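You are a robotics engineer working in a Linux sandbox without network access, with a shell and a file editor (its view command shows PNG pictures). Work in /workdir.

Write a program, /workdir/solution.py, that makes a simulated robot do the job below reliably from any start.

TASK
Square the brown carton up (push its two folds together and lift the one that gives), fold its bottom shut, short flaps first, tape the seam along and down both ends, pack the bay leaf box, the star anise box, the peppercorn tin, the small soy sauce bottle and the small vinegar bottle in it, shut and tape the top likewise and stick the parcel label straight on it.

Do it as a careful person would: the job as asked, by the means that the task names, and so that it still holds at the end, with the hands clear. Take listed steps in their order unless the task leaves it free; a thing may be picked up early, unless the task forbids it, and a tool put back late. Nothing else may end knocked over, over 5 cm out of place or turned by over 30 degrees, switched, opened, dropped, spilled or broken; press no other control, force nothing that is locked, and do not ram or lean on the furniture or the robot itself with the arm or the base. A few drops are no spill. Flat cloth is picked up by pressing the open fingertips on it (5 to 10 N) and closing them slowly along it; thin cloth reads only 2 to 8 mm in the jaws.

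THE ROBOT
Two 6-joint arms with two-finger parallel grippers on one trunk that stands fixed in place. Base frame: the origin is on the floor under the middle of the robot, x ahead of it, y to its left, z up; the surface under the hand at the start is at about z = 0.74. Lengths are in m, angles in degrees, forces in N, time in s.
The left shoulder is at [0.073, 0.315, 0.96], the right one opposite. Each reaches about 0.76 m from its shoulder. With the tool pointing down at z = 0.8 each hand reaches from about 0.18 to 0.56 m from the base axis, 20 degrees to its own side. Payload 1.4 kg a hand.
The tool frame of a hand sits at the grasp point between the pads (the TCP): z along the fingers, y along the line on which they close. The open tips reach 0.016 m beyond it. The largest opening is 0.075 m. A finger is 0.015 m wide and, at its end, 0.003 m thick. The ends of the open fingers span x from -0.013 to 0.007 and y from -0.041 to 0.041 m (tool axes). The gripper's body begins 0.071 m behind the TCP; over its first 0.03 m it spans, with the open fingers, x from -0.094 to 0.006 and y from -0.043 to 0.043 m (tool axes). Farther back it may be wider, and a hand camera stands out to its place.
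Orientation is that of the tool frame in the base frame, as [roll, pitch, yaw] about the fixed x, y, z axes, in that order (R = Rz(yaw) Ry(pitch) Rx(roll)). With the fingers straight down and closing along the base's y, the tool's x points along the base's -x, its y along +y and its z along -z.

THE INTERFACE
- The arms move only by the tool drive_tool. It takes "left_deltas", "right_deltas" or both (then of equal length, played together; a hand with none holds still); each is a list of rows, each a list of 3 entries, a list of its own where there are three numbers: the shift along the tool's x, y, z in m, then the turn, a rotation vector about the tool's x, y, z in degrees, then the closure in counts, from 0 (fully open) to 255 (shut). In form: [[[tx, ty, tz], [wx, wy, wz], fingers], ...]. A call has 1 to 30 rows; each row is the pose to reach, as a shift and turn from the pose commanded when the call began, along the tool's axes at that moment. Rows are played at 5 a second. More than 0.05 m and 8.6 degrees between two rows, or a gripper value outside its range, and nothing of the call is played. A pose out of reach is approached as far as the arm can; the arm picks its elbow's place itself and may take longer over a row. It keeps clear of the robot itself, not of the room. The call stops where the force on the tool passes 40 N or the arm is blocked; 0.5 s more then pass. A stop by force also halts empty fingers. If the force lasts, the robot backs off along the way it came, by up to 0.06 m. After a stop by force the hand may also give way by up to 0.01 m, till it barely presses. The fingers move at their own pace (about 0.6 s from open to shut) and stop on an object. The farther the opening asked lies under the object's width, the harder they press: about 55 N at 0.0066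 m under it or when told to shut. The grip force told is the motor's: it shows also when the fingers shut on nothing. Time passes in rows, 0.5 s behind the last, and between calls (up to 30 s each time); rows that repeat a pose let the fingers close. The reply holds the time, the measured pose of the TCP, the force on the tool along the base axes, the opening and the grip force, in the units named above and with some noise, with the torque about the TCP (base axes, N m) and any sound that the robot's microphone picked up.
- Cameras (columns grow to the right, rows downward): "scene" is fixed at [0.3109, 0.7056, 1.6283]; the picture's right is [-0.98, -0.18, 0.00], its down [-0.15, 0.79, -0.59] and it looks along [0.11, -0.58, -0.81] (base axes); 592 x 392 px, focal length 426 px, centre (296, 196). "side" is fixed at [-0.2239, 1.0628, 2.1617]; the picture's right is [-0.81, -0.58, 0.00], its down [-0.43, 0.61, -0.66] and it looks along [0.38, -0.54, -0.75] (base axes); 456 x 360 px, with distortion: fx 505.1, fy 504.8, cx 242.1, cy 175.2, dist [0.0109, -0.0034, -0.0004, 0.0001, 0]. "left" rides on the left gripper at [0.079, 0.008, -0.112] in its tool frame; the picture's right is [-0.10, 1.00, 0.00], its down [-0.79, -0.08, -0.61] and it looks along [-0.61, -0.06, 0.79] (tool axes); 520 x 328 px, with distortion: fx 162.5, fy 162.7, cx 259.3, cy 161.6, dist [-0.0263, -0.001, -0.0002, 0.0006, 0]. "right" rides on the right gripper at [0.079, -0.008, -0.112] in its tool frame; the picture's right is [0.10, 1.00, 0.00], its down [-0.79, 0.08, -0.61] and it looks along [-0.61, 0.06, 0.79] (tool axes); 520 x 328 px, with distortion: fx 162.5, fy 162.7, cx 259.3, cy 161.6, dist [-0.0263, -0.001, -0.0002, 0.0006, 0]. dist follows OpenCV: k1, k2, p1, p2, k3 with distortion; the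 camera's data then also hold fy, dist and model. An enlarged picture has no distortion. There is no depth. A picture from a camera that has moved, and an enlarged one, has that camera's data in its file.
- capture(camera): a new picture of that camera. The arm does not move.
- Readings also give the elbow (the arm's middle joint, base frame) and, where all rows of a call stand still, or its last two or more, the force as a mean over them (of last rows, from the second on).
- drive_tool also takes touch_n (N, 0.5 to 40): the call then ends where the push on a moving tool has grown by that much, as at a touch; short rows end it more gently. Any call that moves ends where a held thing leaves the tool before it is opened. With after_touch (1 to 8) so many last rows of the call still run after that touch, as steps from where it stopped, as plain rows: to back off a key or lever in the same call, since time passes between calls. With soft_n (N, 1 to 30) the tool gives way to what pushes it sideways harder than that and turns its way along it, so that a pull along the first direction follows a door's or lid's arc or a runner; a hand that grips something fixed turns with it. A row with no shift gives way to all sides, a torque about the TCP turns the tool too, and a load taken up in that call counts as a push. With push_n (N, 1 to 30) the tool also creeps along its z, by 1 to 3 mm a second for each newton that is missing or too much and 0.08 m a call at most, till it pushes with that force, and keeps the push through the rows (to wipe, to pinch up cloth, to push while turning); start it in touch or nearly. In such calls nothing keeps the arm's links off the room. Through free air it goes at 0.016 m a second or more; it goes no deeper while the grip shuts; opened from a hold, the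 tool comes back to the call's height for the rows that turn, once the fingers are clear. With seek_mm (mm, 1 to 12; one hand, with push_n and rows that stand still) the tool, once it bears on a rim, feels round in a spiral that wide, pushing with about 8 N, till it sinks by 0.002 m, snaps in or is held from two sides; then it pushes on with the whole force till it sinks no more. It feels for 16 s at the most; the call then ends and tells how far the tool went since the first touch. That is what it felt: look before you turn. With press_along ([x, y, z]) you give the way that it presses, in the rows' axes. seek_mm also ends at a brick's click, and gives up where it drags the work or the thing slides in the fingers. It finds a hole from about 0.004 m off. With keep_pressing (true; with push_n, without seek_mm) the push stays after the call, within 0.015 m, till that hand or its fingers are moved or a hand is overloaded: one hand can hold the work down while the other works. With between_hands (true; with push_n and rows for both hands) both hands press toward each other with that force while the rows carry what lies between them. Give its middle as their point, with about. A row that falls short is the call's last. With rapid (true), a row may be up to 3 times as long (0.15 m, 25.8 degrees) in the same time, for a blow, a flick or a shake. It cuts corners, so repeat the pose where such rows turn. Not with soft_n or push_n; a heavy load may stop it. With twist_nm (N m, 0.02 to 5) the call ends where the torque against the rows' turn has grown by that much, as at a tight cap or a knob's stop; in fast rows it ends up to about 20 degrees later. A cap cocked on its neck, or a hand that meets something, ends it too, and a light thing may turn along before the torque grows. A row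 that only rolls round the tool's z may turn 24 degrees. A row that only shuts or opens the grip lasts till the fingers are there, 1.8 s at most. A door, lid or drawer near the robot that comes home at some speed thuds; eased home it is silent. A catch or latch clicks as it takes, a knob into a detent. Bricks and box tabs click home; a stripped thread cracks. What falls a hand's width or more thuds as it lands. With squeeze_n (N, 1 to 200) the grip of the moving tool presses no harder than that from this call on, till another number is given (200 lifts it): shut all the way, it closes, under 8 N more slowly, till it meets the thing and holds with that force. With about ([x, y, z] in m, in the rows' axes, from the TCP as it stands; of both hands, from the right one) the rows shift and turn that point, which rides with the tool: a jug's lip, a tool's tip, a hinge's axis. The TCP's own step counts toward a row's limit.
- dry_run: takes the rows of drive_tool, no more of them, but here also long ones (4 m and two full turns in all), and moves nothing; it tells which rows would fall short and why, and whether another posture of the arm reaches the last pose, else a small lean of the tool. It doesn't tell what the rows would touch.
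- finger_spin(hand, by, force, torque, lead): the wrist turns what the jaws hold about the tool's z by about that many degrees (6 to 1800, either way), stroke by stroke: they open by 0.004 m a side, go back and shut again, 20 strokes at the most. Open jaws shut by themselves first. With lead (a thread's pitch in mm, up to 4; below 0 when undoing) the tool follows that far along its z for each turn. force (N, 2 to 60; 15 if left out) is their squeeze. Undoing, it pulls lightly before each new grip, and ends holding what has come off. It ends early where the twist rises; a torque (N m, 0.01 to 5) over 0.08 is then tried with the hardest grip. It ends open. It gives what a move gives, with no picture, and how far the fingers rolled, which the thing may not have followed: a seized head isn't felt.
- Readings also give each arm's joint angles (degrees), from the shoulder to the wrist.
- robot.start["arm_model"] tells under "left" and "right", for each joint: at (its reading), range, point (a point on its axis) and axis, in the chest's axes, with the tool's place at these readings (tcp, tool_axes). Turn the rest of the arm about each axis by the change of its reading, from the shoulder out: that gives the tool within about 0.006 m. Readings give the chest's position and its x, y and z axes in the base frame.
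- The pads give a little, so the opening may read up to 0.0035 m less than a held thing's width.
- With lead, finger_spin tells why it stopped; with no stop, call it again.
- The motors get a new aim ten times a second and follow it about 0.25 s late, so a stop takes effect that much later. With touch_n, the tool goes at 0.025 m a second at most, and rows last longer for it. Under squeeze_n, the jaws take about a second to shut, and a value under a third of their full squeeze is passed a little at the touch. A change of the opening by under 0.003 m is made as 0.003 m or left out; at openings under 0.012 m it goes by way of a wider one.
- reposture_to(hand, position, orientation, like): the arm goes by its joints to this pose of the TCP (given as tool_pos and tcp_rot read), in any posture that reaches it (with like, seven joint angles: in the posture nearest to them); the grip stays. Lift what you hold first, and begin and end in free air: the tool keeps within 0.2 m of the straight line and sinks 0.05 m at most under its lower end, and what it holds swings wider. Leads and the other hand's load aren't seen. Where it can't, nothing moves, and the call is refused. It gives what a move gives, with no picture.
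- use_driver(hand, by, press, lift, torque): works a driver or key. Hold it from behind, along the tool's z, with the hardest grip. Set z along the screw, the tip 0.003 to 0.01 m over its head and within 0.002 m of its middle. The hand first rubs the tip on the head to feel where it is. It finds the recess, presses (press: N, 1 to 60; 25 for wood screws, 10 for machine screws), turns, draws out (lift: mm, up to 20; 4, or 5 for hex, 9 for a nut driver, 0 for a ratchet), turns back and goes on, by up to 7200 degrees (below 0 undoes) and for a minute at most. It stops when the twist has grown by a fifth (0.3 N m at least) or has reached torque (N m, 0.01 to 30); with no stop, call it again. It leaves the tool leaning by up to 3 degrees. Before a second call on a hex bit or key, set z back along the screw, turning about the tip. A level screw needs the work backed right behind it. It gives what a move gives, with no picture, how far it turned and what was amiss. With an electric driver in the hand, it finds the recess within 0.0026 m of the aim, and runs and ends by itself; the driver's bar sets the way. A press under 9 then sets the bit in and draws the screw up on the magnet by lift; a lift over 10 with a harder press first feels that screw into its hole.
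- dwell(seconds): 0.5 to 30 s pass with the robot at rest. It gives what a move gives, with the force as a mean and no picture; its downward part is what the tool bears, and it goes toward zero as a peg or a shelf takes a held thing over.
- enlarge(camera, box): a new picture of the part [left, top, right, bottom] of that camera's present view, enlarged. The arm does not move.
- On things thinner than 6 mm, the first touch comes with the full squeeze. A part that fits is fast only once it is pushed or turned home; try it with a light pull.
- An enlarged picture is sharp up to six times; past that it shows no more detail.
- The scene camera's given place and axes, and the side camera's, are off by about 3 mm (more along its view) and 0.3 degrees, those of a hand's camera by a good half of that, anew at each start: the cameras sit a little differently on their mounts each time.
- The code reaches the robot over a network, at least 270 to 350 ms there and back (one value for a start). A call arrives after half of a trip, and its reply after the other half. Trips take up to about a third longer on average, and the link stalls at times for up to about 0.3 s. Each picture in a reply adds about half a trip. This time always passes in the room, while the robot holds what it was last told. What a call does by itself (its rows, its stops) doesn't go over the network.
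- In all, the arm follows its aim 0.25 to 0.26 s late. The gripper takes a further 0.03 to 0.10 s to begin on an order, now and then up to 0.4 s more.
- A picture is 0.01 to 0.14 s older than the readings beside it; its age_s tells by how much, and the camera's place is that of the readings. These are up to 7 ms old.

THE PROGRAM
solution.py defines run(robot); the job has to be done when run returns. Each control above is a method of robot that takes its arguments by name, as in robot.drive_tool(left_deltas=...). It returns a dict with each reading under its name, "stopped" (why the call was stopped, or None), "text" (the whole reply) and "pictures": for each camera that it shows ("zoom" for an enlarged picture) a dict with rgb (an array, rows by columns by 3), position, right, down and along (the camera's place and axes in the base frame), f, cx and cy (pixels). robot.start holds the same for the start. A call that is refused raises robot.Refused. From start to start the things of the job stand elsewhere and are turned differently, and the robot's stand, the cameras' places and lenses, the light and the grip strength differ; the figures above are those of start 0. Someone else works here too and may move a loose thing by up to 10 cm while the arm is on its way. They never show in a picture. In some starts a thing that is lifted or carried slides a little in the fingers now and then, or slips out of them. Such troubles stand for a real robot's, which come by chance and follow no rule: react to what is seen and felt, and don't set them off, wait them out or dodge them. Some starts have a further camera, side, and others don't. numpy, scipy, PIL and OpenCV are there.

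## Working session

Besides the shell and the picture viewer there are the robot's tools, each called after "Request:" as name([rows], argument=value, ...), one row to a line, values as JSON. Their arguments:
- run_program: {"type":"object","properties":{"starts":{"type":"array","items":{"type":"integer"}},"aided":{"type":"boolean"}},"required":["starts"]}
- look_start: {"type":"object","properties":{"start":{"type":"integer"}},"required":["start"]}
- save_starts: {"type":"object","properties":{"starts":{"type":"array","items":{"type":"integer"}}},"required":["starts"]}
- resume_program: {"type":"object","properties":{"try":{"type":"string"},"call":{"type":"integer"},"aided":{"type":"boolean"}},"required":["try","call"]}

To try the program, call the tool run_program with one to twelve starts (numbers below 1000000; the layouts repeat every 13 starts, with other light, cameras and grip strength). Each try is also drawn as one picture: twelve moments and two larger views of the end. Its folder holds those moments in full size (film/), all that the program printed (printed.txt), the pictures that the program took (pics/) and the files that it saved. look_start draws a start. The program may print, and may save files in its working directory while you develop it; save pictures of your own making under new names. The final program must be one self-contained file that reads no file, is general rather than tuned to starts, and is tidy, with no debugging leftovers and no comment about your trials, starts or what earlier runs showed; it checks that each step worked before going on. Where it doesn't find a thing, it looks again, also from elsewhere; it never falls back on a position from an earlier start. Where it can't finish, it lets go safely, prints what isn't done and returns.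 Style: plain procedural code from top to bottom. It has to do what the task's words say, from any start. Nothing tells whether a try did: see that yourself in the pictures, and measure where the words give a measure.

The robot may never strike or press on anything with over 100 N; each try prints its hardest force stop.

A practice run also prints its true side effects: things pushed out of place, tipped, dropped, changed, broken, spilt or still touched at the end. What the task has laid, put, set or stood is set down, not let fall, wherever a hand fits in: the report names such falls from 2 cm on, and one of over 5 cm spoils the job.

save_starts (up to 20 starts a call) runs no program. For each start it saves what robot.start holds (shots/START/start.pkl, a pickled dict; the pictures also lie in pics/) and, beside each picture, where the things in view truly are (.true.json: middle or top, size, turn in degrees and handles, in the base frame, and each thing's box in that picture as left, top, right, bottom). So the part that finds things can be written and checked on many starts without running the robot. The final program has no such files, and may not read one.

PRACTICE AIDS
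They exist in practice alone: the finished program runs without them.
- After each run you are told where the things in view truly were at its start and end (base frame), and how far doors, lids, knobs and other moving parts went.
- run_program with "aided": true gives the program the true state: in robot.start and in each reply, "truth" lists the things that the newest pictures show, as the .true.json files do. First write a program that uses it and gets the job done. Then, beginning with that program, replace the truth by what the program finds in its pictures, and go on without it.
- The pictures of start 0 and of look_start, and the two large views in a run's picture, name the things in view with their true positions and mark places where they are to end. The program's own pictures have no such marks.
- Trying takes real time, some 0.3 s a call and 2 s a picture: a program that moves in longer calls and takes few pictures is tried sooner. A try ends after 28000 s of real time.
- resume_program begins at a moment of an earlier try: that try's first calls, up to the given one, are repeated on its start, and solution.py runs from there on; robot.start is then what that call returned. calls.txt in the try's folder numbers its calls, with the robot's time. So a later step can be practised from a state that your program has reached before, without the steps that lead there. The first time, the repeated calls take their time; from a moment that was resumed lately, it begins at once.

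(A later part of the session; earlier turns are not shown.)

Request:
run_program(starts=[1001,1002,1003,1004,1005,1006,1007,1008,1009,1010])

```text
start 1001: the program ran to its end; ended at 1530 s after 726 calls; force stops 0; side effects: none; picture: runs/110_start1001/film.png
truly, at the start (base frame, m): brown carton middle [0.419, 0.047, 0.742], turned -91.0 degrees; bay leaf box middle [0.67, 0.404, 0.76], turned 139.0 degrees; brown carton inside top [0.375, 0.048, 0.818], turned -91.0 degrees; star anise box middle [0.585, 0.306, 0.764], turned 139.0 degrees; peppercorn tin middle [0.497, 0.33, 0.772], turned 139.0 degrees; small soy sauce bottle middle [0.633, 0.49, 0.784], turned 139.0 degrees; small vinegar bottle middle [0.564, 0.411, 0.784], turned 139.0 degrees; parcel label middle [0.461, -0.459, 0.815], turned -94.0 degrees; brown carton back bottom flap middle [0.327, -0.1, 0.751], turned to 0.0 degrees (shut 90.0, open 0.0); brown carton front bottom flap middle [0.331, 0.049, 0.742], turned to 0.0 degrees (shut 90.0, open 0.0); brown carton left bottom flap middle [0.335, 0.084, 0.748], turned to 0.0 degrees (shut 90.0, open 0.0); brown carton back wall middle [0.416, -0.103, 0.751], turned to 178.0 degrees (shut 90.0, open 0.0); brown carton left wall middle [0.42, 0.082, 0.748], turned to 2.0 degrees (shut 90.0, open 0.0); brown carton back top flap middle [0.504, -0.105, 0.751], turned to 0.0 degrees (shut 90.0, open 0.0); brown carton front top flap middle [0.508, 0.045, 0.742], turned to 0.0 degrees (shut 90.0, open 0.0); brown carton left top flap middle [0.505, 0.08, 0.748], turned to 0.0 degrees (shut 90.0, open 0.0)
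truly, at the end (base frame, m): brown carton middle [0.442, -0.195, 0.866], turned -34.0 degrees; bay leaf box middle [0.67, 0.404, 0.76], turned 139.0 degrees; brown carton inside top [0.486, -0.132, 0.911], turned -34.0 degrees; star anise box middle [0.585, 0.306, 0.764], turned 139.0 degrees; peppercorn tin middle [0.497, 0.33, 0.772], turned 139.0 degrees; small soy sauce bottle middle [0.633, 0.49, 0.784], turned 139.0 degrees; small vinegar bottle middle [0.564, 0.411, 0.784], turned 139.0 degrees; parcel label middle [0.461, -0.459, 0.815], turned -94.0 degrees; brown carton front bottom flap middle [0.464, -0.164, 0.917], turned to 90.2 degrees (shut 90.0, open 0.0); brown carton left bottom flap middle [0.425, -0.09, 0.909], turned to 96.5 degrees (shut 90.0, open 0.0); brown carton front top flap middle [0.443, -0.194, 0.778], turned to 1.1 degrees (shut 90.0, open 0.0); brown carton left wall middle [0.394, -0.068, 0.866], turned to 89.7 degrees (shut 90.0, open 0.0); brown carton right bottom flap middle [0.547, -0.173, 0.913], turned to 90.0 degrees (shut 90.0, open 0.0); label feeder middle [0.487, -0.46, 0.777], turned -94.0 degrees; brown carton back bottom flap middle [0.508, -0.1, 0.917], turned to 90.3 degrees (shut 90.0, open 0.0); red tape gun middle [0.318, -0.593, 0.769], turned 22.0 degrees
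truly, parts that move: brown carton back bottom flap turns from 90 (shut) to 0 (open) degrees: 0 at the start, -2.6 to 90.4 on the way, 90.3 at the end; brown carton front bottom flap turns from 90 (shut) to 0 (open) degrees: 0 at the start, 0 to 90.4 on the way, 90.2 at the end; brown carton left bottom flap turns from 90 (shut) to 0 (open) degrees: 0 at the start, -0.7 to 159.5 on the way, 96.5 at the end; brown carton back wall turns from 90 (shut) to 0 (open) degrees: 178 at the start, 45 to 178 on the way, 90.3 at the end; brown carton left wall turns from 90 (shut) to 0 (open) degrees: 2 at the start, 2 to 135 on the way, 89.7 at the end; brown carton back top flap turns from 90 (shut) to 0 (open) degrees: 0 at the start, -0.2 to 2.5 on the way, -0.2 at the end; brown carton front top flap turns from 90 (shut) to 0 (open) degrees: 0 at the start, 0 to 1.4 on the way, 1.1 at the end; brown carton left top flap turns from 90 (shut) to 0 (open) degrees: 0 at the start, 0 to 0.2 on the way, 0.1 at the end
Could not tape its bottom: the tape does not lie all along the seam.
Could not tape its bottom: the tape does not lie all along the seam.
Could not tape its bottom: the tape does not lie all along the seam.
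Could not tape its bottom: the tape does not lie all along the seam.
Not done: tape its bottom; turn it over; pack the goods; fold its top flaps; tape its top; move it off the tape gun's place; lay the label on it; press the label on; put the tape gun back.

start 1002: the program ran to its end; ended at 1813 s after 914 calls; force stops 0; side effects: none; picture: runs/110_start1002/film.png
truly, at the start (base frame, m): brown carton middle [0.515, 0.101, 0.742], turned -90.0 degrees; bay leaf box middle [0.564, 0.352, 0.76], turned 41.0 degrees; brown carton inside top [0.47, 0.102, 0.818], turned -90.0 degrees; star anise box middle [0.479, 0.451, 0.764], turned 41.0 degrees; peppercorn tin middle [0.515, 0.535, 0.772], turned 41.0 degrees; small soy sauce bottle middle [0.653, 0.377, 0.784], turned 41.0 degrees; small vinegar bottle middle [0.585, 0.456, 0.784], turned 41.0 degrees; parcel label middle [0.494, -0.41, 0.815], turned -90.0 degrees; label feeder middle [0.52, -0.41, 0.777], turned -90.0 degrees; red tape gun middle [0.462, -0.25, 0.769], turned 9.0 degrees; brown carton back bottom flap middle [0.425, -0.048, 0.751], turned to 0.0 degrees (shut 90.0, open 0.0)
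truly, at the end (base frame, m): brown carton middle [0.494, -0.109, 0.792], turned -175.0 degrees; bay leaf box middle [0.536, -0.003, 0.803], turned 95.0 degrees; brown carton inside top [0.487, -0.033, 0.748], turned -175.0 degrees; star anise box middle [0.546, 0.001, 0.767], turned 97.0 degrees; peppercorn tin middle [0.561, -0.071, 0.775], turned 56.0 degrees; small soy sauce bottle middle [0.481, -0.061, 0.784], turned -87.0 degrees; small vinegar bottle middle [0.471, -0.008, 0.784], turned -71.0 degrees; parcel label middle [0.49, -0.073, 0.845], turned -86.0 degrees; red tape gun middle [0.463, -0.251, 0.769], turned 8.0 degrees; label feeder middle [0.52, -0.41, 0.777], turned -90.0 degrees; brown carton right top flap middle [0.412, -0.039, 0.836], turned to 94.4 degrees (shut 90.0, open 0.0); brown carton right wall middle [0.375, -0.043, 0.792], turned to 89.2 degrees (shut 90.0, open 0.0); brown carton front top flap middle [0.49, -0.071, 0.843], turned to 90.1 degrees (shut 90.0, open 0.0); goods tray middle [0.553, 0.429, 0.746], turned 41.0 degrees; brown carton back wall middle [0.478, 0.044, 0.793], turned to 90.8 degrees (shut 90.0, open 0.0); brown carton back top flap middle [0.481, 0.006, 0.843], turned to 90.0 degrees (shut 90.0, open 0.0)
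truly, parts that move: brown carton back bottom flap turns from 90 (shut) to 0 (open) degrees: 0 at the start, -3.1 to 90.3 on the way, 89.9 at the end; brown carton back wall turns from 90 (shut) to 0 (open) degrees: 178 at the start, 45 to 178 on the way, 90.8 at the end; brown carton left bottom flap turns from 90 (shut) to 0 (open) degrees: 0 at the start, -0.2 to 150.5 on the way, 89.7 at the end; brown carton front bottom flap turns from 90 (shut) to 0 (open) degrees: 0 at the start, -0.1 to 90.3 on the way, 89.9 at the end; brown carton left wall turns from 90 (shut) to 0 (open) degrees: 2 at the start, 2 to 135 on the way, 89.2 at the end; brown carton left top flap turns from 90 (shut) to 0 (open) degrees: 0 at the start, -1.6 to 104.1 on the way, 89.8 at the end; brown carton right bottom flap turns from 90 (shut) to 0 (open) degrees: -0 at the start, -1 to 108.5 on the way, 89.7 at the end; brown carton right wall turns from 90 (shut) to 0 (open) degrees: 2 at the start, 2 to 135 on the way, 89.2 at the end
Could not pack the goods: the arm stopped in row 2 (left hand): the arm was blocked (hand on something outside); the commanded pose is now the measured one.
The carton is packed, taped and labelled.

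start 1003: the program ran to its end; ended at 1859 s after 911 calls; force stops 0; side effects: none; picture: runs/110_start1003/film.png
truly, at the start (base frame, m): bay leaf box middle [0.653, 0.414, 0.76], turned 132.0 degrees; brown carton inside top [0.465, 0.1, 0.818], turned -90.0 degrees; star anise box middle [0.556, 0.327, 0.764], turned 132.0 degrees; peppercorn tin middle [0.472, 0.36, 0.772], turned 132.0 degrees; small soy sauce bottle middle [0.625, 0.503, 0.784], turned 132.0 degrees; small vinegar bottle middle [0.548, 0.433, 0.784], turned 132.0 degrees; parcel label middle [0.477, -0.403, 0.815], turned -99.0 degrees; brown carton back bottom flap middle [0.421, -0.05, 0.751], turned to 0.0 degrees (shut 90.0, open 0.0); brown carton front bottom flap middle [0.421, 0.1, 0.742], turned to 0.0 degrees (shut 90.0, open 0.0); brown carton left bottom flap middle [0.425, 0.135, 0.748], turned to 0.0 degrees (shut 90.0, open 0.0); brown carton back wall middle [0.51, -0.05, 0.751], turned to 178.0 degrees (shut 90.0, open 0.0); brown carton right wall middle [0.51, -0.085, 0.744], turned to 2.0 degrees (shut 90.0, open 0.0); brown carton left wall middle [0.51, 0.135, 0.748], turned to 2.0 degrees (shut 90.0, open 0.0); brown carton back top flap middle [0.599, -0.05, 0.751], turned to 0.0 degrees (shut 90.0, open 0.0); brown carton front top flap middle [0.599, 0.1, 0.742], turned to 0.0 degrees (shut 90.0, open 0.0); red tape gun middle [0.53, -0.259, 0.769], turned 0.0 degrees
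truly, at the end (base frame, m): brown carton middle [0.469, -0.11, 0.792], turned 175.0 degrees; bay leaf box middle [0.529, -0.014, 0.803], turned 87.0 degrees; brown carton inside top [0.476, -0.033, 0.748], turned 175.0 degrees; star anise box middle [0.539, -0.012, 0.767], turned 86.0 degrees; peppercorn tin middle [0.547, -0.083, 0.775], turned -174.0 degrees; small soy sauce bottle middle [0.47, -0.058, 0.784], turned -2.0 degrees; small vinegar bottle middle [0.464, -0.009, 0.784], turned -2.0 degrees; parcel label middle [0.47, -0.065, 0.845], turned -101.0 degrees; label feeder middle [0.502, -0.407, 0.777], turned -99.0 degrees; brown carton front top flap middle [0.472, -0.072, 0.843], turned to 90.1 degrees (shut 90.0, open 0.0); red tape gun middle [0.521, -0.259, 0.769], turned 0.0 degrees; brown carton right top flap middle [0.402, -0.027, 0.835], turned to 96.0 degrees (shut 90.0, open 0.0); brown carton right wall middle [0.364, -0.024, 0.792], turned to 89.7 degrees (shut 90.0, open 0.0); goods tray middle [0.576, 0.401, 0.746], turned 132.0 degrees; brown carton back wall middle [0.481, 0.043, 0.792], turned to 90.3 degrees (shut 90.0, open 0.0); brown carton front bottom flap middle [0.472, -0.072, 0.742], turned to 90.0 degrees (shut 90.0, open 0.0)
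truly, parts that move: brown carton back bottom flap turns from 90 (shut) to 0 (open) degrees: 0 at the start, -2.8 to 90.3 on the way, 90 at the end; brown carton front bottom flap turns from 90 (shut) to 0 (open) degrees: 0 at the start, 0 to 90.3 on the way, 90 at the end; brown carton left bottom flap turns from 90 (shut) to 0 (open) degrees: 0 at the start, -1.1 to 148.5 on the way, 89.7 at the end; brown carton back wall turns from 90 (shut) to 0 (open) degrees: 178 at the start, 45 to 178 on the way, 90.3 at the end; brown carton right wall turns from 90 (shut) to 0 (open) degrees: 2 at the start, 2 to 135 on the way, 89.7 at the end; brown carton left wall turns from 90 (shut) to 0 (open) degrees: 2 at the start, 2 to 135 on the way, 89.7 at the end; brown carton back top flap turns from 90 (shut) to 0 (open) degrees: 0 at the start, -0.3 to 90.1 on the way, 90 at the end; brown carton front top flap turns from 90 (shut) to 0 (open) degrees: 0 at the start, -0.8 to 90.3 on the way, 90.1 at the end
The carton is packed, taped and labelled.

start 1004: the program ran to its end; ended at 1805 s after 900 calls; force stops 0; side effects: none; picture: runs/110_start1004/film.png
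truly, at the start (base frame, m): bay leaf box middle [0.612, 0.527, 0.76], turned 118.0 degrees; brown carton inside top [0.365, 0.2, 0.818], turned -90.0 degrees; star anise box middle [0.497, 0.467, 0.764], turned 118.0 degrees; peppercorn tin middle [0.423, 0.521, 0.772], turned 118.0 degrees; small soy sauce bottle middle [0.609, 0.62, 0.784], turned 118.0 degrees; small vinegar bottle middle [0.516, 0.571, 0.784], turned 118.0 degrees; parcel label middle [0.444, -0.31, 0.815], turned -90.0 degrees; brown carton back bottom flap middle [0.321, 0.05, 0.751], turned to 0.0 degrees (shut 90.0, open 0.0); brown carton back wall middle [0.41, 0.05, 0.751], turned to 178.0 degrees (shut 90.0, open 0.0); brown carton front bottom flap middle [0.321, 0.2, 0.742], turned to 0.0 degrees (shut 90.0, open 0.0); red tape gun middle [0.43, -0.16, 0.769], turned 0.0 degrees; brown carton back top flap middle [0.499, 0.05, 0.751], turned to 0.0 degrees (shut 90.0, open 0.0); brown carton left bottom flap middle [0.325, 0.235, 0.748], turned to 0.0 degrees (shut 90.0, open 0.0); brown carton left wall middle [0.41, 0.235, 0.748], turned to 2.0 degrees (shut 90.0, open 0.0); brown carton front top flap middle [0.499, 0.2, 0.742], turned to 0.0 degrees (shut 90.0, open 0.0); brown carton left top flap middle [0.495, 0.235, 0.748], turned to 0.0 degrees (shut 90.0, open 0.0)
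truly, at the end (base frame, m): brown carton middle [0.424, -0.044, 0.792], turned 176.0 degrees; bay leaf box middle [0.487, 0.054, 0.803], turned 86.0 degrees; brown carton inside top [0.429, 0.033, 0.748], turned 176.0 degrees; star anise box middle [0.495, 0.057, 0.767], turned 88.0 degrees; peppercorn tin middle [0.501, -0.014, 0.775], turned 150.0 degrees; small soy sauce bottle middle [0.423, 0.006, 0.784], turned -63.0 degrees; small vinegar bottle middle [0.417, 0.058, 0.784], turned -41.0 degrees; parcel label middle [0.434, 0.003, 0.845], turned -99.0 degrees; label feeder middle [0.47, -0.31, 0.777], turned -90.0 degrees; red tape gun middle [0.425, -0.163, 0.769], turned 0.0 degrees; brown carton back top flap middle [0.431, 0.072, 0.843], turned to 90.1 degrees (shut 90.0, open 0.0); brown carton back wall middle [0.433, 0.11, 0.792], turned to 90.3 degrees (shut 90.0, open 0.0); brown carton right top flap middle [0.355, 0.038, 0.836], turned to 94.5 degrees (shut 90.0, open 0.0); brown carton right wall middle [0.317, 0.04, 0.792], turned to 89.7 degrees (shut 90.0, open 0.0); brown carton front top flap middle [0.426, -0.006, 0.843], turned to 90.1 degrees (shut 90.0, open 0.0); brown carton back bottom flap middle [0.431, 0.072, 0.742], turned to 90.0 degrees (shut 90.0, open 0.0)
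truly, parts that move: brown carton back bottom flap turns from 90 (shut) to 0 (open) degrees: 0 at the start, -1.7 to 90.3 on the way, 90 at the end; brown carton back wall turns from 90 (shut) to 0 (open) degrees: 178 at the start, 45 to 178 on the way, 90.3 at the end; brown carton front bottom flap turns from 90 (shut) to 0 (open) degrees: 0 at the start, -0.5 to 90.3 on the way, 90 at the end; brown carton back top flap turns from 90 (shut) to 0 (open) degrees: 0 at the start, -0.4 to 90.3 on the way, 90.1 at the end; brown carton left bottom flap turns from 90 (shut) to 0 (open) degrees: 0 at the start, -0.2 to 144.5 on the way, 89.7 at the end; brown carton left wall turns from 90 (shut) to 0 (open) degrees: 2 at the start, 2 to 135 on the way, 89.7 at the end; brown carton front top flap turns from 90 (shut) to 0 (open) degrees: 0 at the start, -1.4 to 90.3 on the way, 90.1 at the end; brown carton left top flap turns from 90 (shut) to 0 (open) degrees: 0 at the start, -1.3 to 104.3 on the way, 89.8 at the end
The carton is packed, taped and labelled.

start 1005: the program ran to its end; ended at 2053 s after 1008 calls; force stops 0; side effects: none; picture: runs/110_start1005/film.png
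truly, at the start (base frame, m): brown carton middle [0.389, 0.051, 0.742], turned -87.0 degrees; bay leaf box middle [0.619, 0.267, 0.76], turned 63.0 degrees; brown carton inside top [0.345, 0.049, 0.818], turned -87.0 degrees; star anise box middle [0.503, 0.326, 0.764], turned 63.0 degrees; peppercorn tin middle [0.505, 0.417, 0.772], turned 63.0 degrees; small soy sauce bottle middle [0.693, 0.324, 0.784], turned 63.0 degrees; small vinegar bottle middle [0.599, 0.371, 0.784], turned 63.0 degrees; parcel label middle [0.423, -0.459, 0.815], turned -91.0 degrees; brown carton back bottom flap middle [0.308, -0.103, 0.751], turned to 0.0 degrees (shut 90.0, open 0.0); brown carton front bottom flap middle [0.3, 0.046, 0.742], turned to 0.0 degrees (shut 90.0, open 0.0); brown carton left bottom flap middle [0.303, 0.082, 0.748], turned to 0.0 degrees (shut 90.0, open 0.0); brown carton back wall middle [0.396, -0.099, 0.751], turned to 178.0 degrees (shut 90.0, open 0.0); brown carton left wall middle [0.388, 0.086, 0.748], turned to 2.0 degrees (shut 90.0, open 0.0); brown carton back top flap middle [0.485, -0.095, 0.751], turned to 0.0 degrees (shut 90.0, open 0.0); brown carton front top flap middle [0.478, 0.055, 0.742], turned to 0.0 degrees (shut 90.0, open 0.0); brown carton left top flap middle [0.472, 0.09, 0.748], turned to 0.0 degrees (shut 90.0, open 0.0)
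truly, at the end (base frame, m): brown carton middle [0.458, -0.011, 0.792], turned 178.0 degrees; bay leaf box middle [0.513, 0.089, 0.803], turned 88.0 degrees; brown carton inside top [0.461, 0.066, 0.748], turned 178.0 degrees; small soy sauce bottle middle [0.455, 0.039, 0.784], turned -91.0 degrees; small vinegar bottle middle [0.449, 0.091, 0.784], turned -94.0 degrees; parcel label middle [0.455, 0.036, 0.845], turned -93.0 degrees; red tape gun middle [0.418, -0.287, 0.769], turned 7.0 degrees; label feeder middle [0.449, -0.46, 0.777], turned -91.0 degrees; brown carton right top flap middle [0.387, 0.069, 0.835], turned to 96.8 degrees (shut 90.0, open 0.0); brown carton back top flap middle [0.462, 0.104, 0.843], turned to 90.1 degrees (shut 90.0, open 0.0); brown carton back wall middle [0.463, 0.143, 0.792], turned to 90.3 degrees (shut 90.0, open 0.0); brown carton right wall middle [0.349, 0.07, 0.792], turned to 89.7 degrees (shut 90.0, open 0.0); brown carton front top flap middle [0.459, 0.027, 0.843], turned to 90.1 degrees (shut 90.0, open 0.0); brown carton back bottom flap middle [0.462, 0.104, 0.742], turned to 90.0 degrees (shut 90.0, open 0.0); goods tray middle [0.58, 0.334, 0.746], turned 63.0 degrees; brown carton left top flap middle [0.534, 0.063, 0.839], turned to 89.8 degrees (shut 90.0, open 0.0)
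truly, parts that move: brown carton back bottom flap turns from 90 (shut) to 0 (open) degrees: 0 at the start, -1.8 to 90.3 on the way, 90 at the end; brown carton front bottom flap turns from 90 (shut) to 0 (open) degrees: 0 at the start, 0 to 90.3 on the way, 90 at the end; brown carton left bottom flap turns from 90 (shut) to 0 (open) degrees: 0 at the start, -0.2 to 147 on the way, 89.7 at the end; brown carton back wall turns from 90 (shut) to 0 (open) degrees: 178 at the start, 45 to 178 on the way, 90.3 at the end; brown carton left wall turns from 90 (shut) to 0 (open) degrees: 2 at the start, 2 to 135 on the way, 89.7 at the end; brown carton back top flap turns from 90 (shut) to 0 (open) degrees: 0 at the start, -1.7 to 90.3 on the way, 90.1 at the end; brown carton front top flap turns from 90 (shut) to 0 (open) degrees: 0 at the start, -0.8 to 90.3 on the way, 90.1 at the end; brown carton left top flap turns from 90 (shut) to 0 (open) degrees: 0 at the start, -1.9 to 104.3 on the way, 89.8 at the end
Could not tape its top: the tape does not lie all along the seam.
The carton is packed, taped and labelled.

start 1006: the program ran to its end; ended at 1779 s after 839 calls; force stops 0; side effects: none; picture: runs/110_start1006/film.png
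truly, at the start (base frame, m): brown carton middle [0.398, 0.0, 0.742], turned -98.0 degrees; bay leaf box middle [0.588, 0.371, 0.76], turned 159.0 degrees; brown carton inside top [0.354, 0.007, 0.818], turned -98.0 degrees; star anise box middle [0.542, 0.25, 0.764], turned 159.0 degrees; peppercorn tin middle [0.451, 0.241, 0.772], turned 159.0 degrees; small soy sauce bottle middle [0.523, 0.438, 0.784], turned 159.0 degrees; small vinegar bottle middle [0.486, 0.34, 0.784], turned 159.0 degrees; parcel label middle [0.444, -0.51, 0.815], turned -90.0 degrees; brown carton back bottom flap middle [0.289, -0.135, 0.751], turned to 0.0 degrees (shut 90.0, open 0.0); brown carton right bottom flap middle [0.288, -0.171, 0.744], turned to -0.0 degrees (shut 90.0, open 0.0); brown carton front bottom flap middle [0.31, 0.013, 0.742], turned to 0.0 degrees (shut 90.0, open 0.0); brown carton back wall middle [0.377, -0.148, 0.751], turned to 178.0 degrees (shut 90.0, open 0.0); brown carton left bottom flap middle [0.319, 0.047, 0.748], turned to 0.0 degrees (shut 90.0, open 0.0); brown carton right wall middle [0.372, -0.183, 0.744], turned to 2.0 degrees (shut 90.0, open 0.0); brown carton left wall middle [0.403, 0.035, 0.748], turned to 2.0 degrees (shut 90.0, open 0.0); brown carton back top flap middle [0.465, -0.161, 0.751], turned to 0.0 degrees (shut 90.0, open 0.0)
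truly, at the end (base frame, m): brown carton middle [0.475, -0.186, 0.792], turned -164.0 degrees; bay leaf box middle [0.496, -0.076, 0.803], turned 107.0 degrees; brown carton inside top [0.453, -0.113, 0.748], turned -164.0 degrees; star anise box middle [0.506, -0.07, 0.767], turned 108.0 degrees; peppercorn tin middle [0.536, -0.136, 0.775], turned 152.0 degrees; small soy sauce bottle middle [0.453, -0.141, 0.784], turned -100.0 degrees; small vinegar bottle middle [0.432, -0.094, 0.784], turned 66.0 degrees; parcel label middle [0.461, -0.149, 0.845], turned -75.0 degrees; brown carton right top flap middle [0.382, -0.133, 0.838], turned to 92.5 degrees (shut 90.0, open 0.0); red tape gun middle [0.417, -0.347, 0.769], turned 1.0 degrees; brown carton right wall middle [0.345, -0.144, 0.792], turned to 89.4 degrees (shut 90.0, open 0.0); brown carton front top flap middle [0.464, -0.15, 0.843], turned to 90.1 degrees (shut 90.0, open 0.0); brown carton right bottom flap middle [0.382, -0.133, 0.745], turned to 89.7 degrees (shut 90.0, open 0.0); brown carton back top flap middle [0.441, -0.076, 0.843], turned to 89.8 degrees (shut 90.0, open 0.0); label feeder middle [0.47, -0.51, 0.777], turned -90.0 degrees; goods tray middle [0.526, 0.325, 0.746], turned 159.0 degrees
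truly, parts that move: brown carton back bottom flap turns from 90 (shut) to 0 (open) degrees: 0 at the start, -1.5 to 90 on the way, 90 at the end; brown carton right bottom flap turns from 90 (shut) to 0 (open) degrees: -0 at the start, -1 to 110.8 on the way, 89.7 at the end; brown carton front bottom flap turns from 90 (shut) to 0 (open) degrees: 0 at the start, -1.3 to 90.3 on the way, 90 at the end; brown carton back wall turns from 90 (shut) to 0 (open) degrees: 178 at the start, 45 to 178 on the way, 90.6 at the end; brown carton left bottom flap turns from 90 (shut) to 0 (open) degrees: 0 at the start, 0 to 154.1 on the way, 89.7 at the end; brown carton right wall turns from 90 (shut) to 0 (open) degrees: 2 at the start, 2 to 135 on the way, 89.4 at the end; brown carton left wall turns from 90 (shut) to 0 (open) degrees: 2 at the start, 2 to 135 on the way, 89.4 at the end; brown carton back top flap turns from 90 (shut) to 0 (open) degrees: 0 at the start, -1.8 to 90 on the way, 89.8 at the end
The carton is packed, taped and labelled.

start 1007: the program ran to its end; ended at 1900 s after 903 calls; force stops 0; side effects: none; picture: runs/110_start1007/film.png
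truly, at the start (base frame, m): brown carton middle [0.407, -0.001, 0.742], turned -88.0 degrees; bay leaf box middle [0.612, 0.324, 0.76], turned 118.0 degrees; brown carton inside top [0.362, -0.002, 0.818], turned -88.0 degrees; star anise box middle [0.497, 0.263, 0.764], turned 118.0 degrees; peppercorn tin middle [0.423, 0.316, 0.772], turned 118.0 degrees; small soy sauce bottle middle [0.608, 0.417, 0.784], turned 118.0 degrees; small vinegar bottle middle [0.515, 0.368, 0.784], turned 118.0 degrees; parcel label middle [0.418, -0.51, 0.815], turned -83.0 degrees; label feeder middle [0.444, -0.507, 0.777], turned -83.0 degrees; red tape gun middle [0.421, -0.321, 0.769], turned -2.0 degrees; brown carton back bottom flap middle [0.324, -0.154, 0.751], turned to 0.0 degrees (shut 90.0, open 0.0); brown carton back wall middle [0.412, -0.151, 0.751], turned to 178.0 degrees (shut 90.0, open 0.0); brown carton back top flap middle [0.501, -0.147, 0.751], turned to 0.0 degrees (shut 90.0, open 0.0)
truly, at the end (base frame, m): brown carton middle [0.474, -0.188, 0.792], turned -167.0 degrees; bay leaf box middle [0.504, -0.073, 0.803], turned 104.0 degrees; brown carton inside top [0.457, -0.113, 0.748], turned -167.0 degrees; star anise box middle [0.512, -0.07, 0.767], turned 105.0 degrees; peppercorn tin middle [0.538, -0.139, 0.775], turned -174.0 degrees; small soy sauce bottle middle [0.457, -0.142, 0.784], turned 29.0 degrees; small vinegar bottle middle [0.437, -0.091, 0.784], turned -126.0 degrees; parcel label middle [0.458, -0.148, 0.845], turned -78.0 degrees; brown carton right top flap middle [0.385, -0.13, 0.836], turned to 94.4 degrees (shut 90.0, open 0.0); red tape gun middle [0.419, -0.324, 0.769], turned -2.0 degrees; brown carton right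 wall middle [0.348, -0.139, 0.792], turned to 89.8 degrees (shut 90.0, open 0.0); brown carton front top flap middle [0.466, -0.151, 0.843], turned to 90.1 degrees (shut 90.0, open 0.0); label feeder middle [0.444, -0.507, 0.777], turned -83.0 degrees; brown carton back top flap middle [0.448, -0.076, 0.843], turned to 89.9 degrees (shut 90.0, open 0.0); brown carton front bottom flap middle [0.466, -0.151, 0.742], turned to 90.0 degrees (shut 90.0, open 0.0); goods tray middle [0.534, 0.33, 0.746], turned 118.0 degrees
truly, parts that move: brown carton back bottom flap turns from 90 (shut) to 0 (open) degrees: 0 at the start, -1.1 to 90 on the way, 90 at the end; brown carton back wall turns from 90 (shut) to 0 (open) degrees: 178 at the start, 45 to 178 on the way, 90.2 at the end; brown carton back top flap turns from 90 (shut) to 0 (open) degrees: 0 at the start, -1.8 to 90 on the way, 89.9 at the end; brown carton front bottom flap turns from 90 (shut) to 0 (open) degrees: 0 at the start, -0.2 to 90.3 on the way, 90 at the end; brown carton left bottom flap turns from 90 (shut) to 0 (open) degrees: 0 at the start, 0 to 153.7 on the way, 89.7 at the end; brown carton left wall turns from 90 (shut) to 0 (open) degrees: 2 at the start, 2 to 135 on the way, 89.8 at the end; brown carton left top flap turns from 90 (shut) to 0 (open) degrees: 0 at the start, -1.7 to 104.6 on the way, 89.8 at the end; brown carton right wall turns from 90 (shut) to 0 (open) degrees: 2 at the start, 2 to 135 on the way, 89.8 at the end
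The carton is packed, taped and labelled.

start 1008: the program ran to its end; ended at 1793 s after 862 calls; force stops 0; side effects: none; picture: runs/110_start1008/film.png
truly, at the start (base frame, m): brown carton middle [0.388, 0.051, 0.742], turned -91.0 degrees; bay leaf box middle [0.421, 0.314, 0.76], turned -1.0 degrees; brown carton inside top [0.343, 0.052, 0.818], turned -91.0 degrees; star anise box middle [0.423, 0.444, 0.764], turned -1.0 degrees; peppercorn tin middle [0.506, 0.482, 0.772], turned -1.0 degrees; small soy sauce bottle middle [0.505, 0.272, 0.784], turned -1.0 degrees; small vinegar bottle middle [0.506, 0.377, 0.784], turned -1.0 degrees; parcel label middle [0.421, -0.468, 0.815], turned -81.0 degrees; label feeder middle [0.447, -0.464, 0.777], turned -81.0 degrees; red tape gun middle [0.399, -0.29, 0.769], turned 0.0 degrees; brown carton right bottom flap middle [0.3, -0.132, 0.744], turned to -0.0 degrees (shut 90.0, open 0.0); brown carton right wall middle [0.385, -0.134, 0.744], turned to 2.0 degrees (shut 90.0, open 0.0); brown carton back bottom flap middle [0.296, -0.097, 0.751], turned to 0.0 degrees (shut 90.0, open 0.0); brown carton back wall middle [0.385, -0.099, 0.751], turned to 178.0 degrees (shut 90.0, open 0.0); goods tray middle [0.464, 0.378, 0.746], turned -1.0 degrees; brown carton back top flap middle [0.474, -0.1, 0.751], turned to 0.0 degrees (shut 90.0, open 0.0)
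truly, at the end (base frame, m): brown carton middle [0.456, -0.039, 0.792], turned 176.0 degrees; bay leaf box middle [0.517, 0.063, 0.763], turned -93.0 degrees; brown carton inside top [0.461, 0.037, 0.748], turned 176.0 degrees; star anise box middle [0.525, 0.057, 0.799], turned -93.0 degrees; peppercorn tin middle [0.536, -0.016, 0.775], turned 41.0 degrees; small soy sauce bottle middle [0.449, 0.062, 0.784], turned 115.0 degrees; small vinegar bottle middle [0.454, 0.008, 0.784], turned 91.0 degrees; parcel label middle [0.461, 0.013, 0.845], turned -95.0 degrees; red tape gun middle [0.391, -0.288, 0.769], turned 1.0 degrees; label feeder middle [0.447, -0.464, 0.777], turned -81.0 degrees; goods tray middle [0.464, 0.378, 0.746], turned -1.0 degrees; brown carton right top flap middle [0.387, 0.042, 0.837], turned to 92.8 degrees (shut 90.0, open 0.0); brown carton back top flap middle [0.462, 0.076, 0.843], turned to 90.1 degrees (shut 90.0, open 0.0); brown carton back wall middle [0.465, 0.114, 0.792], turned to 90.5 degrees (shut 90.0, open 0.0); brown carton right wall middle [0.349, 0.045, 0.792], turned to 89.5 degrees (shut 90.0, open 0.0); brown carton back bottom flap middle [0.462, 0.076, 0.742], turned to 90.0 degrees (shut 90.0, open 0.0)
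truly, parts that move: brown carton right bottom flap turns from 90 (shut) to 0 (open) degrees: -0 at the start, -0.2 to 110.3 on the way, 89.7 at the end; brown carton right wall turns from 90 (shut) to 0 (open) degrees: 2 at the start, 2 to 135 on the way, 89.5 at the end; brown carton back bottom flap turns from 90 (shut) to 0 (open) degrees: 0 at the start, -2 to 90.3 on the way, 90 at the end; brown carton back wall turns from 90 (shut) to 0 (open) degrees: 178 at the start, 45 to 178 on the way, 90.5 at the end; brown carton back top flap turns from 90 (shut) to 0 (open) degrees: 0 at the start, -0.1 to 90.3 on the way, 90.1 at the end; brown carton left bottom flap turns from 90 (shut) to 0 (open) degrees: 0 at the start, 0 to 153.7 on the way, 89.7 at the end; brown carton left top flap turns from 90 (shut) to 0 (open) degrees: 0 at the start, -1 to 104.2 on the way, 89.8 at the end; brown carton left wall turns from 90 (shut) to 0 (open) degrees: 2 at the start, 2 to 135 on the way, 89.5 at the end
The carton is packed, taped and labelled.

start 1009: the program ran to its end; ended at 1886 s after 932 calls; force stops 0; side effects: none; picture: runs/110_start1009/film.png
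truly, at the start (base frame, m): brown carton middle [0.41, 0.2, 0.742], turned -90.0 degrees; bay leaf box middle [0.483, 0.465, 0.76], turned 18.0 degrees; brown carton inside top [0.365, 0.2, 0.818], turned -90.0 degrees; star anise box middle [0.443, 0.589, 0.764], turned 18.0 degrees; peppercorn tin middle [0.509, 0.652, 0.772], turned 18.0 degrees; small soy sauce bottle middle [0.575, 0.452, 0.784], turned 18.0 degrees; small vinegar bottle middle [0.543, 0.553, 0.784], turned 18.0 degrees; parcel label middle [0.389, -0.308, 0.815], turned -101.0 degrees; brown carton back bottom flap middle [0.321, 0.05, 0.751], turned to 0.0 degrees (shut 90.0, open 0.0); brown carton back wall middle [0.41, 0.05, 0.751], turned to 178.0 degrees (shut 90.0, open 0.0); red tape gun middle [0.409, -0.12, 0.769], turned -7.0 degrees; brown carton front bottom flap middle [0.321, 0.2, 0.742], turned to 0.0 degrees (shut 90.0, open 0.0); brown carton back top flap middle [0.499, 0.05, 0.751], turned to 0.0 degrees (shut 90.0, open 0.0); brown carton left bottom flap middle [0.325, 0.235, 0.748], turned to 0.0 degrees (shut 90.0, open 0.0); brown carton left wall middle [0.41, 0.235, 0.748], turned to 2.0 degrees (shut 90.0, open 0.0); brown carton front top flap middle [0.499, 0.2, 0.742], turned to 0.0 degrees (shut 90.0, open 0.0)
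truly, at the end (base frame, m): brown carton middle [0.426, 0.009, 0.792], turned 161.0 degrees; bay leaf box middle [0.509, 0.091, 0.763], turned -108.0 degrees; brown carton inside top [0.452, 0.081, 0.748], turned 161.0 degrees; star anise box middle [0.517, 0.085, 0.799], turned -110.0 degrees; peppercorn tin middle [0.502, 0.011, 0.775], turned -12.0 degrees; small soy sauce bottle middle [0.447, 0.109, 0.784], turned 33.0 degrees; small vinegar bottle middle [0.438, 0.056, 0.784], turned -148.0 degrees; parcel label middle [0.439, 0.053, 0.845], turned -112.0 degrees; label feeder middle [0.414, -0.313, 0.777], turned -101.0 degrees; brown carton right top flap middle [0.382, 0.106, 0.839], turned to 89.8 degrees (shut 90.0, open 0.0); brown carton right wall middle [0.346, 0.119, 0.792], turned to 89.7 degrees (shut 90.0, open 0.0); brown carton back top flap middle [0.464, 0.118, 0.843], turned to 90.1 degrees (shut 90.0, open 0.0); brown carton back wall middle [0.477, 0.154, 0.792], turned to 90.3 degrees (shut 90.0, open 0.0); red tape gun middle [0.41, -0.12, 0.769], turned -7.0 degrees; brown carton front top flap middle [0.439, 0.045, 0.843], turned to 90.1 degrees (shut 90.0, open 0.0); brown carton back bottom flap middle [0.464, 0.118, 0.742], turned to 90.0 degrees (shut 90.0, open 0.0)
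truly, parts that move: brown carton back bottom flap turns from 90 (shut) to 0 (open) degrees: 0 at the start, -2.1 to 90.3 on the way, 90 at the end; brown carton back wall turns from 90 (shut) to 0 (open) degrees: 178 at the start, 45 to 178 on the way, 90.3 at the end; brown carton front bottom flap turns from 90 (shut) to 0 (open) degrees: 0 at the start, -1.5 to 90.3 on the way, 90 at the end; brown carton back top flap turns from 90 (shut) to 0 (open) degrees: 0 at the start, -0.2 to 90.3 on the way, 90.1 at the end; brown carton left bottom flap turns from 90 (shut) to 0 (open) degrees: 0 at the start, 0 to 148.8 on the way, 89.7 at the end; brown carton left wall turns from 90 (shut) to 0 (open) degrees: 2 at the start, 2 to 135 on the way, 89.7 at the end; brown carton front top flap turns from 90 (shut) to 0 (open) degrees: 0 at the start, -1.5 to 90.3 on the way, 90.1 at the end; brown carton left top flap turns from 90 (shut) to 0 (open) degrees: 0 at the start, -1.8 to 104.3 on the way, 89.8 at the end
Could not pack the goods: the arm stopped in row 6 (left hand): the held thing left the tool; the commanded pose is now the measured one.
The carton is packed, taped and labelled.

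start 1010: the program ran to its end; ended at 1826 s after 862 calls; force stops 0; side effects: none; picture: runs/110_start1010/film.png
truly, at the start (base frame, m): brown carton middle [0.487, -0.004, 0.742], turned -88.0 degrees; bay leaf box middle [0.609, 0.206, 0.76], turned 65.0 degrees; brown carton inside top [0.442, -0.005, 0.818], turned -88.0 degrees; star anise box middle [0.491, 0.261, 0.764], turned 65.0 degrees; peppercorn tin middle [0.49, 0.352, 0.772], turned 65.0 degrees; small soy sauce bottle middle [0.681, 0.265, 0.784], turned 65.0 degrees; small vinegar bottle middle [0.586, 0.309, 0.784], turned 65.0 degrees; parcel label middle [0.496, -0.502, 0.815], turned -97.0 degrees; brown carton back bottom flap middle [0.402, -0.156, 0.751], turned to 0.0 degrees (shut 90.0, open 0.0); brown carton right bottom flap middle [0.407, -0.191, 0.744], turned to -0.0 degrees (shut 90.0, open 0.0); brown carton front bottom flap middle [0.398, -0.006, 0.742], turned to 0.0 degrees (shut 90.0, open 0.0); brown carton left bottom flap middle [0.401, 0.029, 0.748], turned to 0.0 degrees (shut 90.0, open 0.0); brown carton back wall middle [0.491, -0.154, 0.751], turned to 178.0 degrees (shut 90.0, open 0.0); brown carton right wall middle [0.492, -0.189, 0.744], turned to 2.0 degrees (shut 90.0, open 0.0); brown carton left wall middle [0.486, 0.031, 0.748], turned to 2.0 degrees (shut 90.0, open 0.0); brown carton back top flap middle [0.58, -0.151, 0.751], turned to 0.0 degrees (shut 90.0, open 0.0)
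truly, at the end (base frame, m): brown carton middle [0.464, -0.09, 0.792], turned 178.0 degrees; bay leaf box middle [0.524, 0.01, 0.803], turned 88.0 degrees; brown carton inside top [0.467, -0.013, 0.748], turned 178.0 degrees; star anise box middle [0.538, 0.014, 0.767], turned 89.0 degrees; peppercorn tin middle [0.537, -0.058, 0.775], turned 125.0 degrees; small soy sauce bottle middle [0.458, -0.039, 0.784], turned 115.0 degrees; small vinegar bottle middle [0.454, 0.013, 0.784], turned 152.0 degrees; parcel label middle [0.472, -0.04, 0.845], turned -92.0 degrees; red tape gun middle [0.51, -0.352, 0.769], turned 4.0 degrees; brown carton front top flap middle [0.465, -0.052, 0.843], turned to 90.1 degrees (shut 90.0, open 0.0); brown carton right top flap middle [0.393, -0.01, 0.839], turned to 90.5 degrees (shut 90.0, open 0.0); label feeder middle [0.522, -0.505, 0.777], turned -97.0 degrees; brown carton back wall middle [0.469, 0.063, 0.792], turned to 90.3 degrees (shut 90.0, open 0.0); brown carton right wall middle [0.355, -0.009, 0.792], turned to 89.7 degrees (shut 90.0, open 0.0); brown carton back top flap middle [0.468, 0.025, 0.843], turned to 90.1 degrees (shut 90.0, open 0.0); goods tray middle [0.568, 0.271, 0.746], turned 65.0 degrees
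truly, parts that move: brown carton back bottom flap turns from 90 (shut) to 0 (open) degrees: 0 at the start, -1.6 to 90.3 on the way, 90 at the end; brown carton right bottom flap turns from 90 (shut) to 0 (open) degrees: -0 at the start, -0.7 to 106.6 on the way, 89.7 at the end; brown carton front bottom flap turns from 90 (shut) to 0 (open) degrees: 0 at the start, -1.4 to 90.3 on the way, 90 at the end; brown carton left bottom flap turns from 90 (shut) to 0 (open) degrees: 0 at the start, -0.4 to 144.6 on the way, 89.7 at the end; brown carton back wall turns from 90 (shut) to 0 (open) degrees: 178 at the start, 45 to 178 on the way, 90.3 at the end; brown carton right wall turns from 90 (shut) to 0 (open) degrees: 2 at the start, 2 to 135 on the way, 89.7 at the end; brown carton left wall turns from 90 (shut) to 0 (open) degrees: 2 at the start, 2 to 135 on the way, 89.7 at the end; brown carton back top flap turns from 90 (shut) to 0 (open) degrees: 0 at the start, -0.4 to 90.2 on the way, 90.1 at the end
The carton is packed, taped and labelled.
```

```bash
cd /workdir; md5sum solution.py final_v1.py; ls runs/110_start1001/ ; ls runs/110_start1001/pics | wc -l; cat runs/110_start1001/printed.txt; ls runs/110_start1001/film
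```

```text
4360983ef0d5e197fe35f1f45ce4bb15  solution.py
4360983ef0d5e197fe35f1f45ce4bb15  final_v1.py
calls.txt
film
film.png
pics
printed.txt
solution.py
334
Could not tape its bottom: the tape does not lie all along the seam.
Could not tape its bottom: the tape does not lie all along the seam.
Could not tape its bottom: the tape does not lie all along the seam.
Could not tape its bottom: the tape does not lie all along the seam.
Not done: tape its bottom; turn it over; pack the goods; fold its top flaps; tape its top; move it off the tape gun's place; lay the label on it; press the label on; put the tape gun back.
00_0s.png
01_45s.png
02_133s.png
03_168s.png
04_237s.png
05_357s.png
06_519s.png
07_730s.png
08_1002s.png
09_1170s.png
10_1370s.png
11_1530s.png
```

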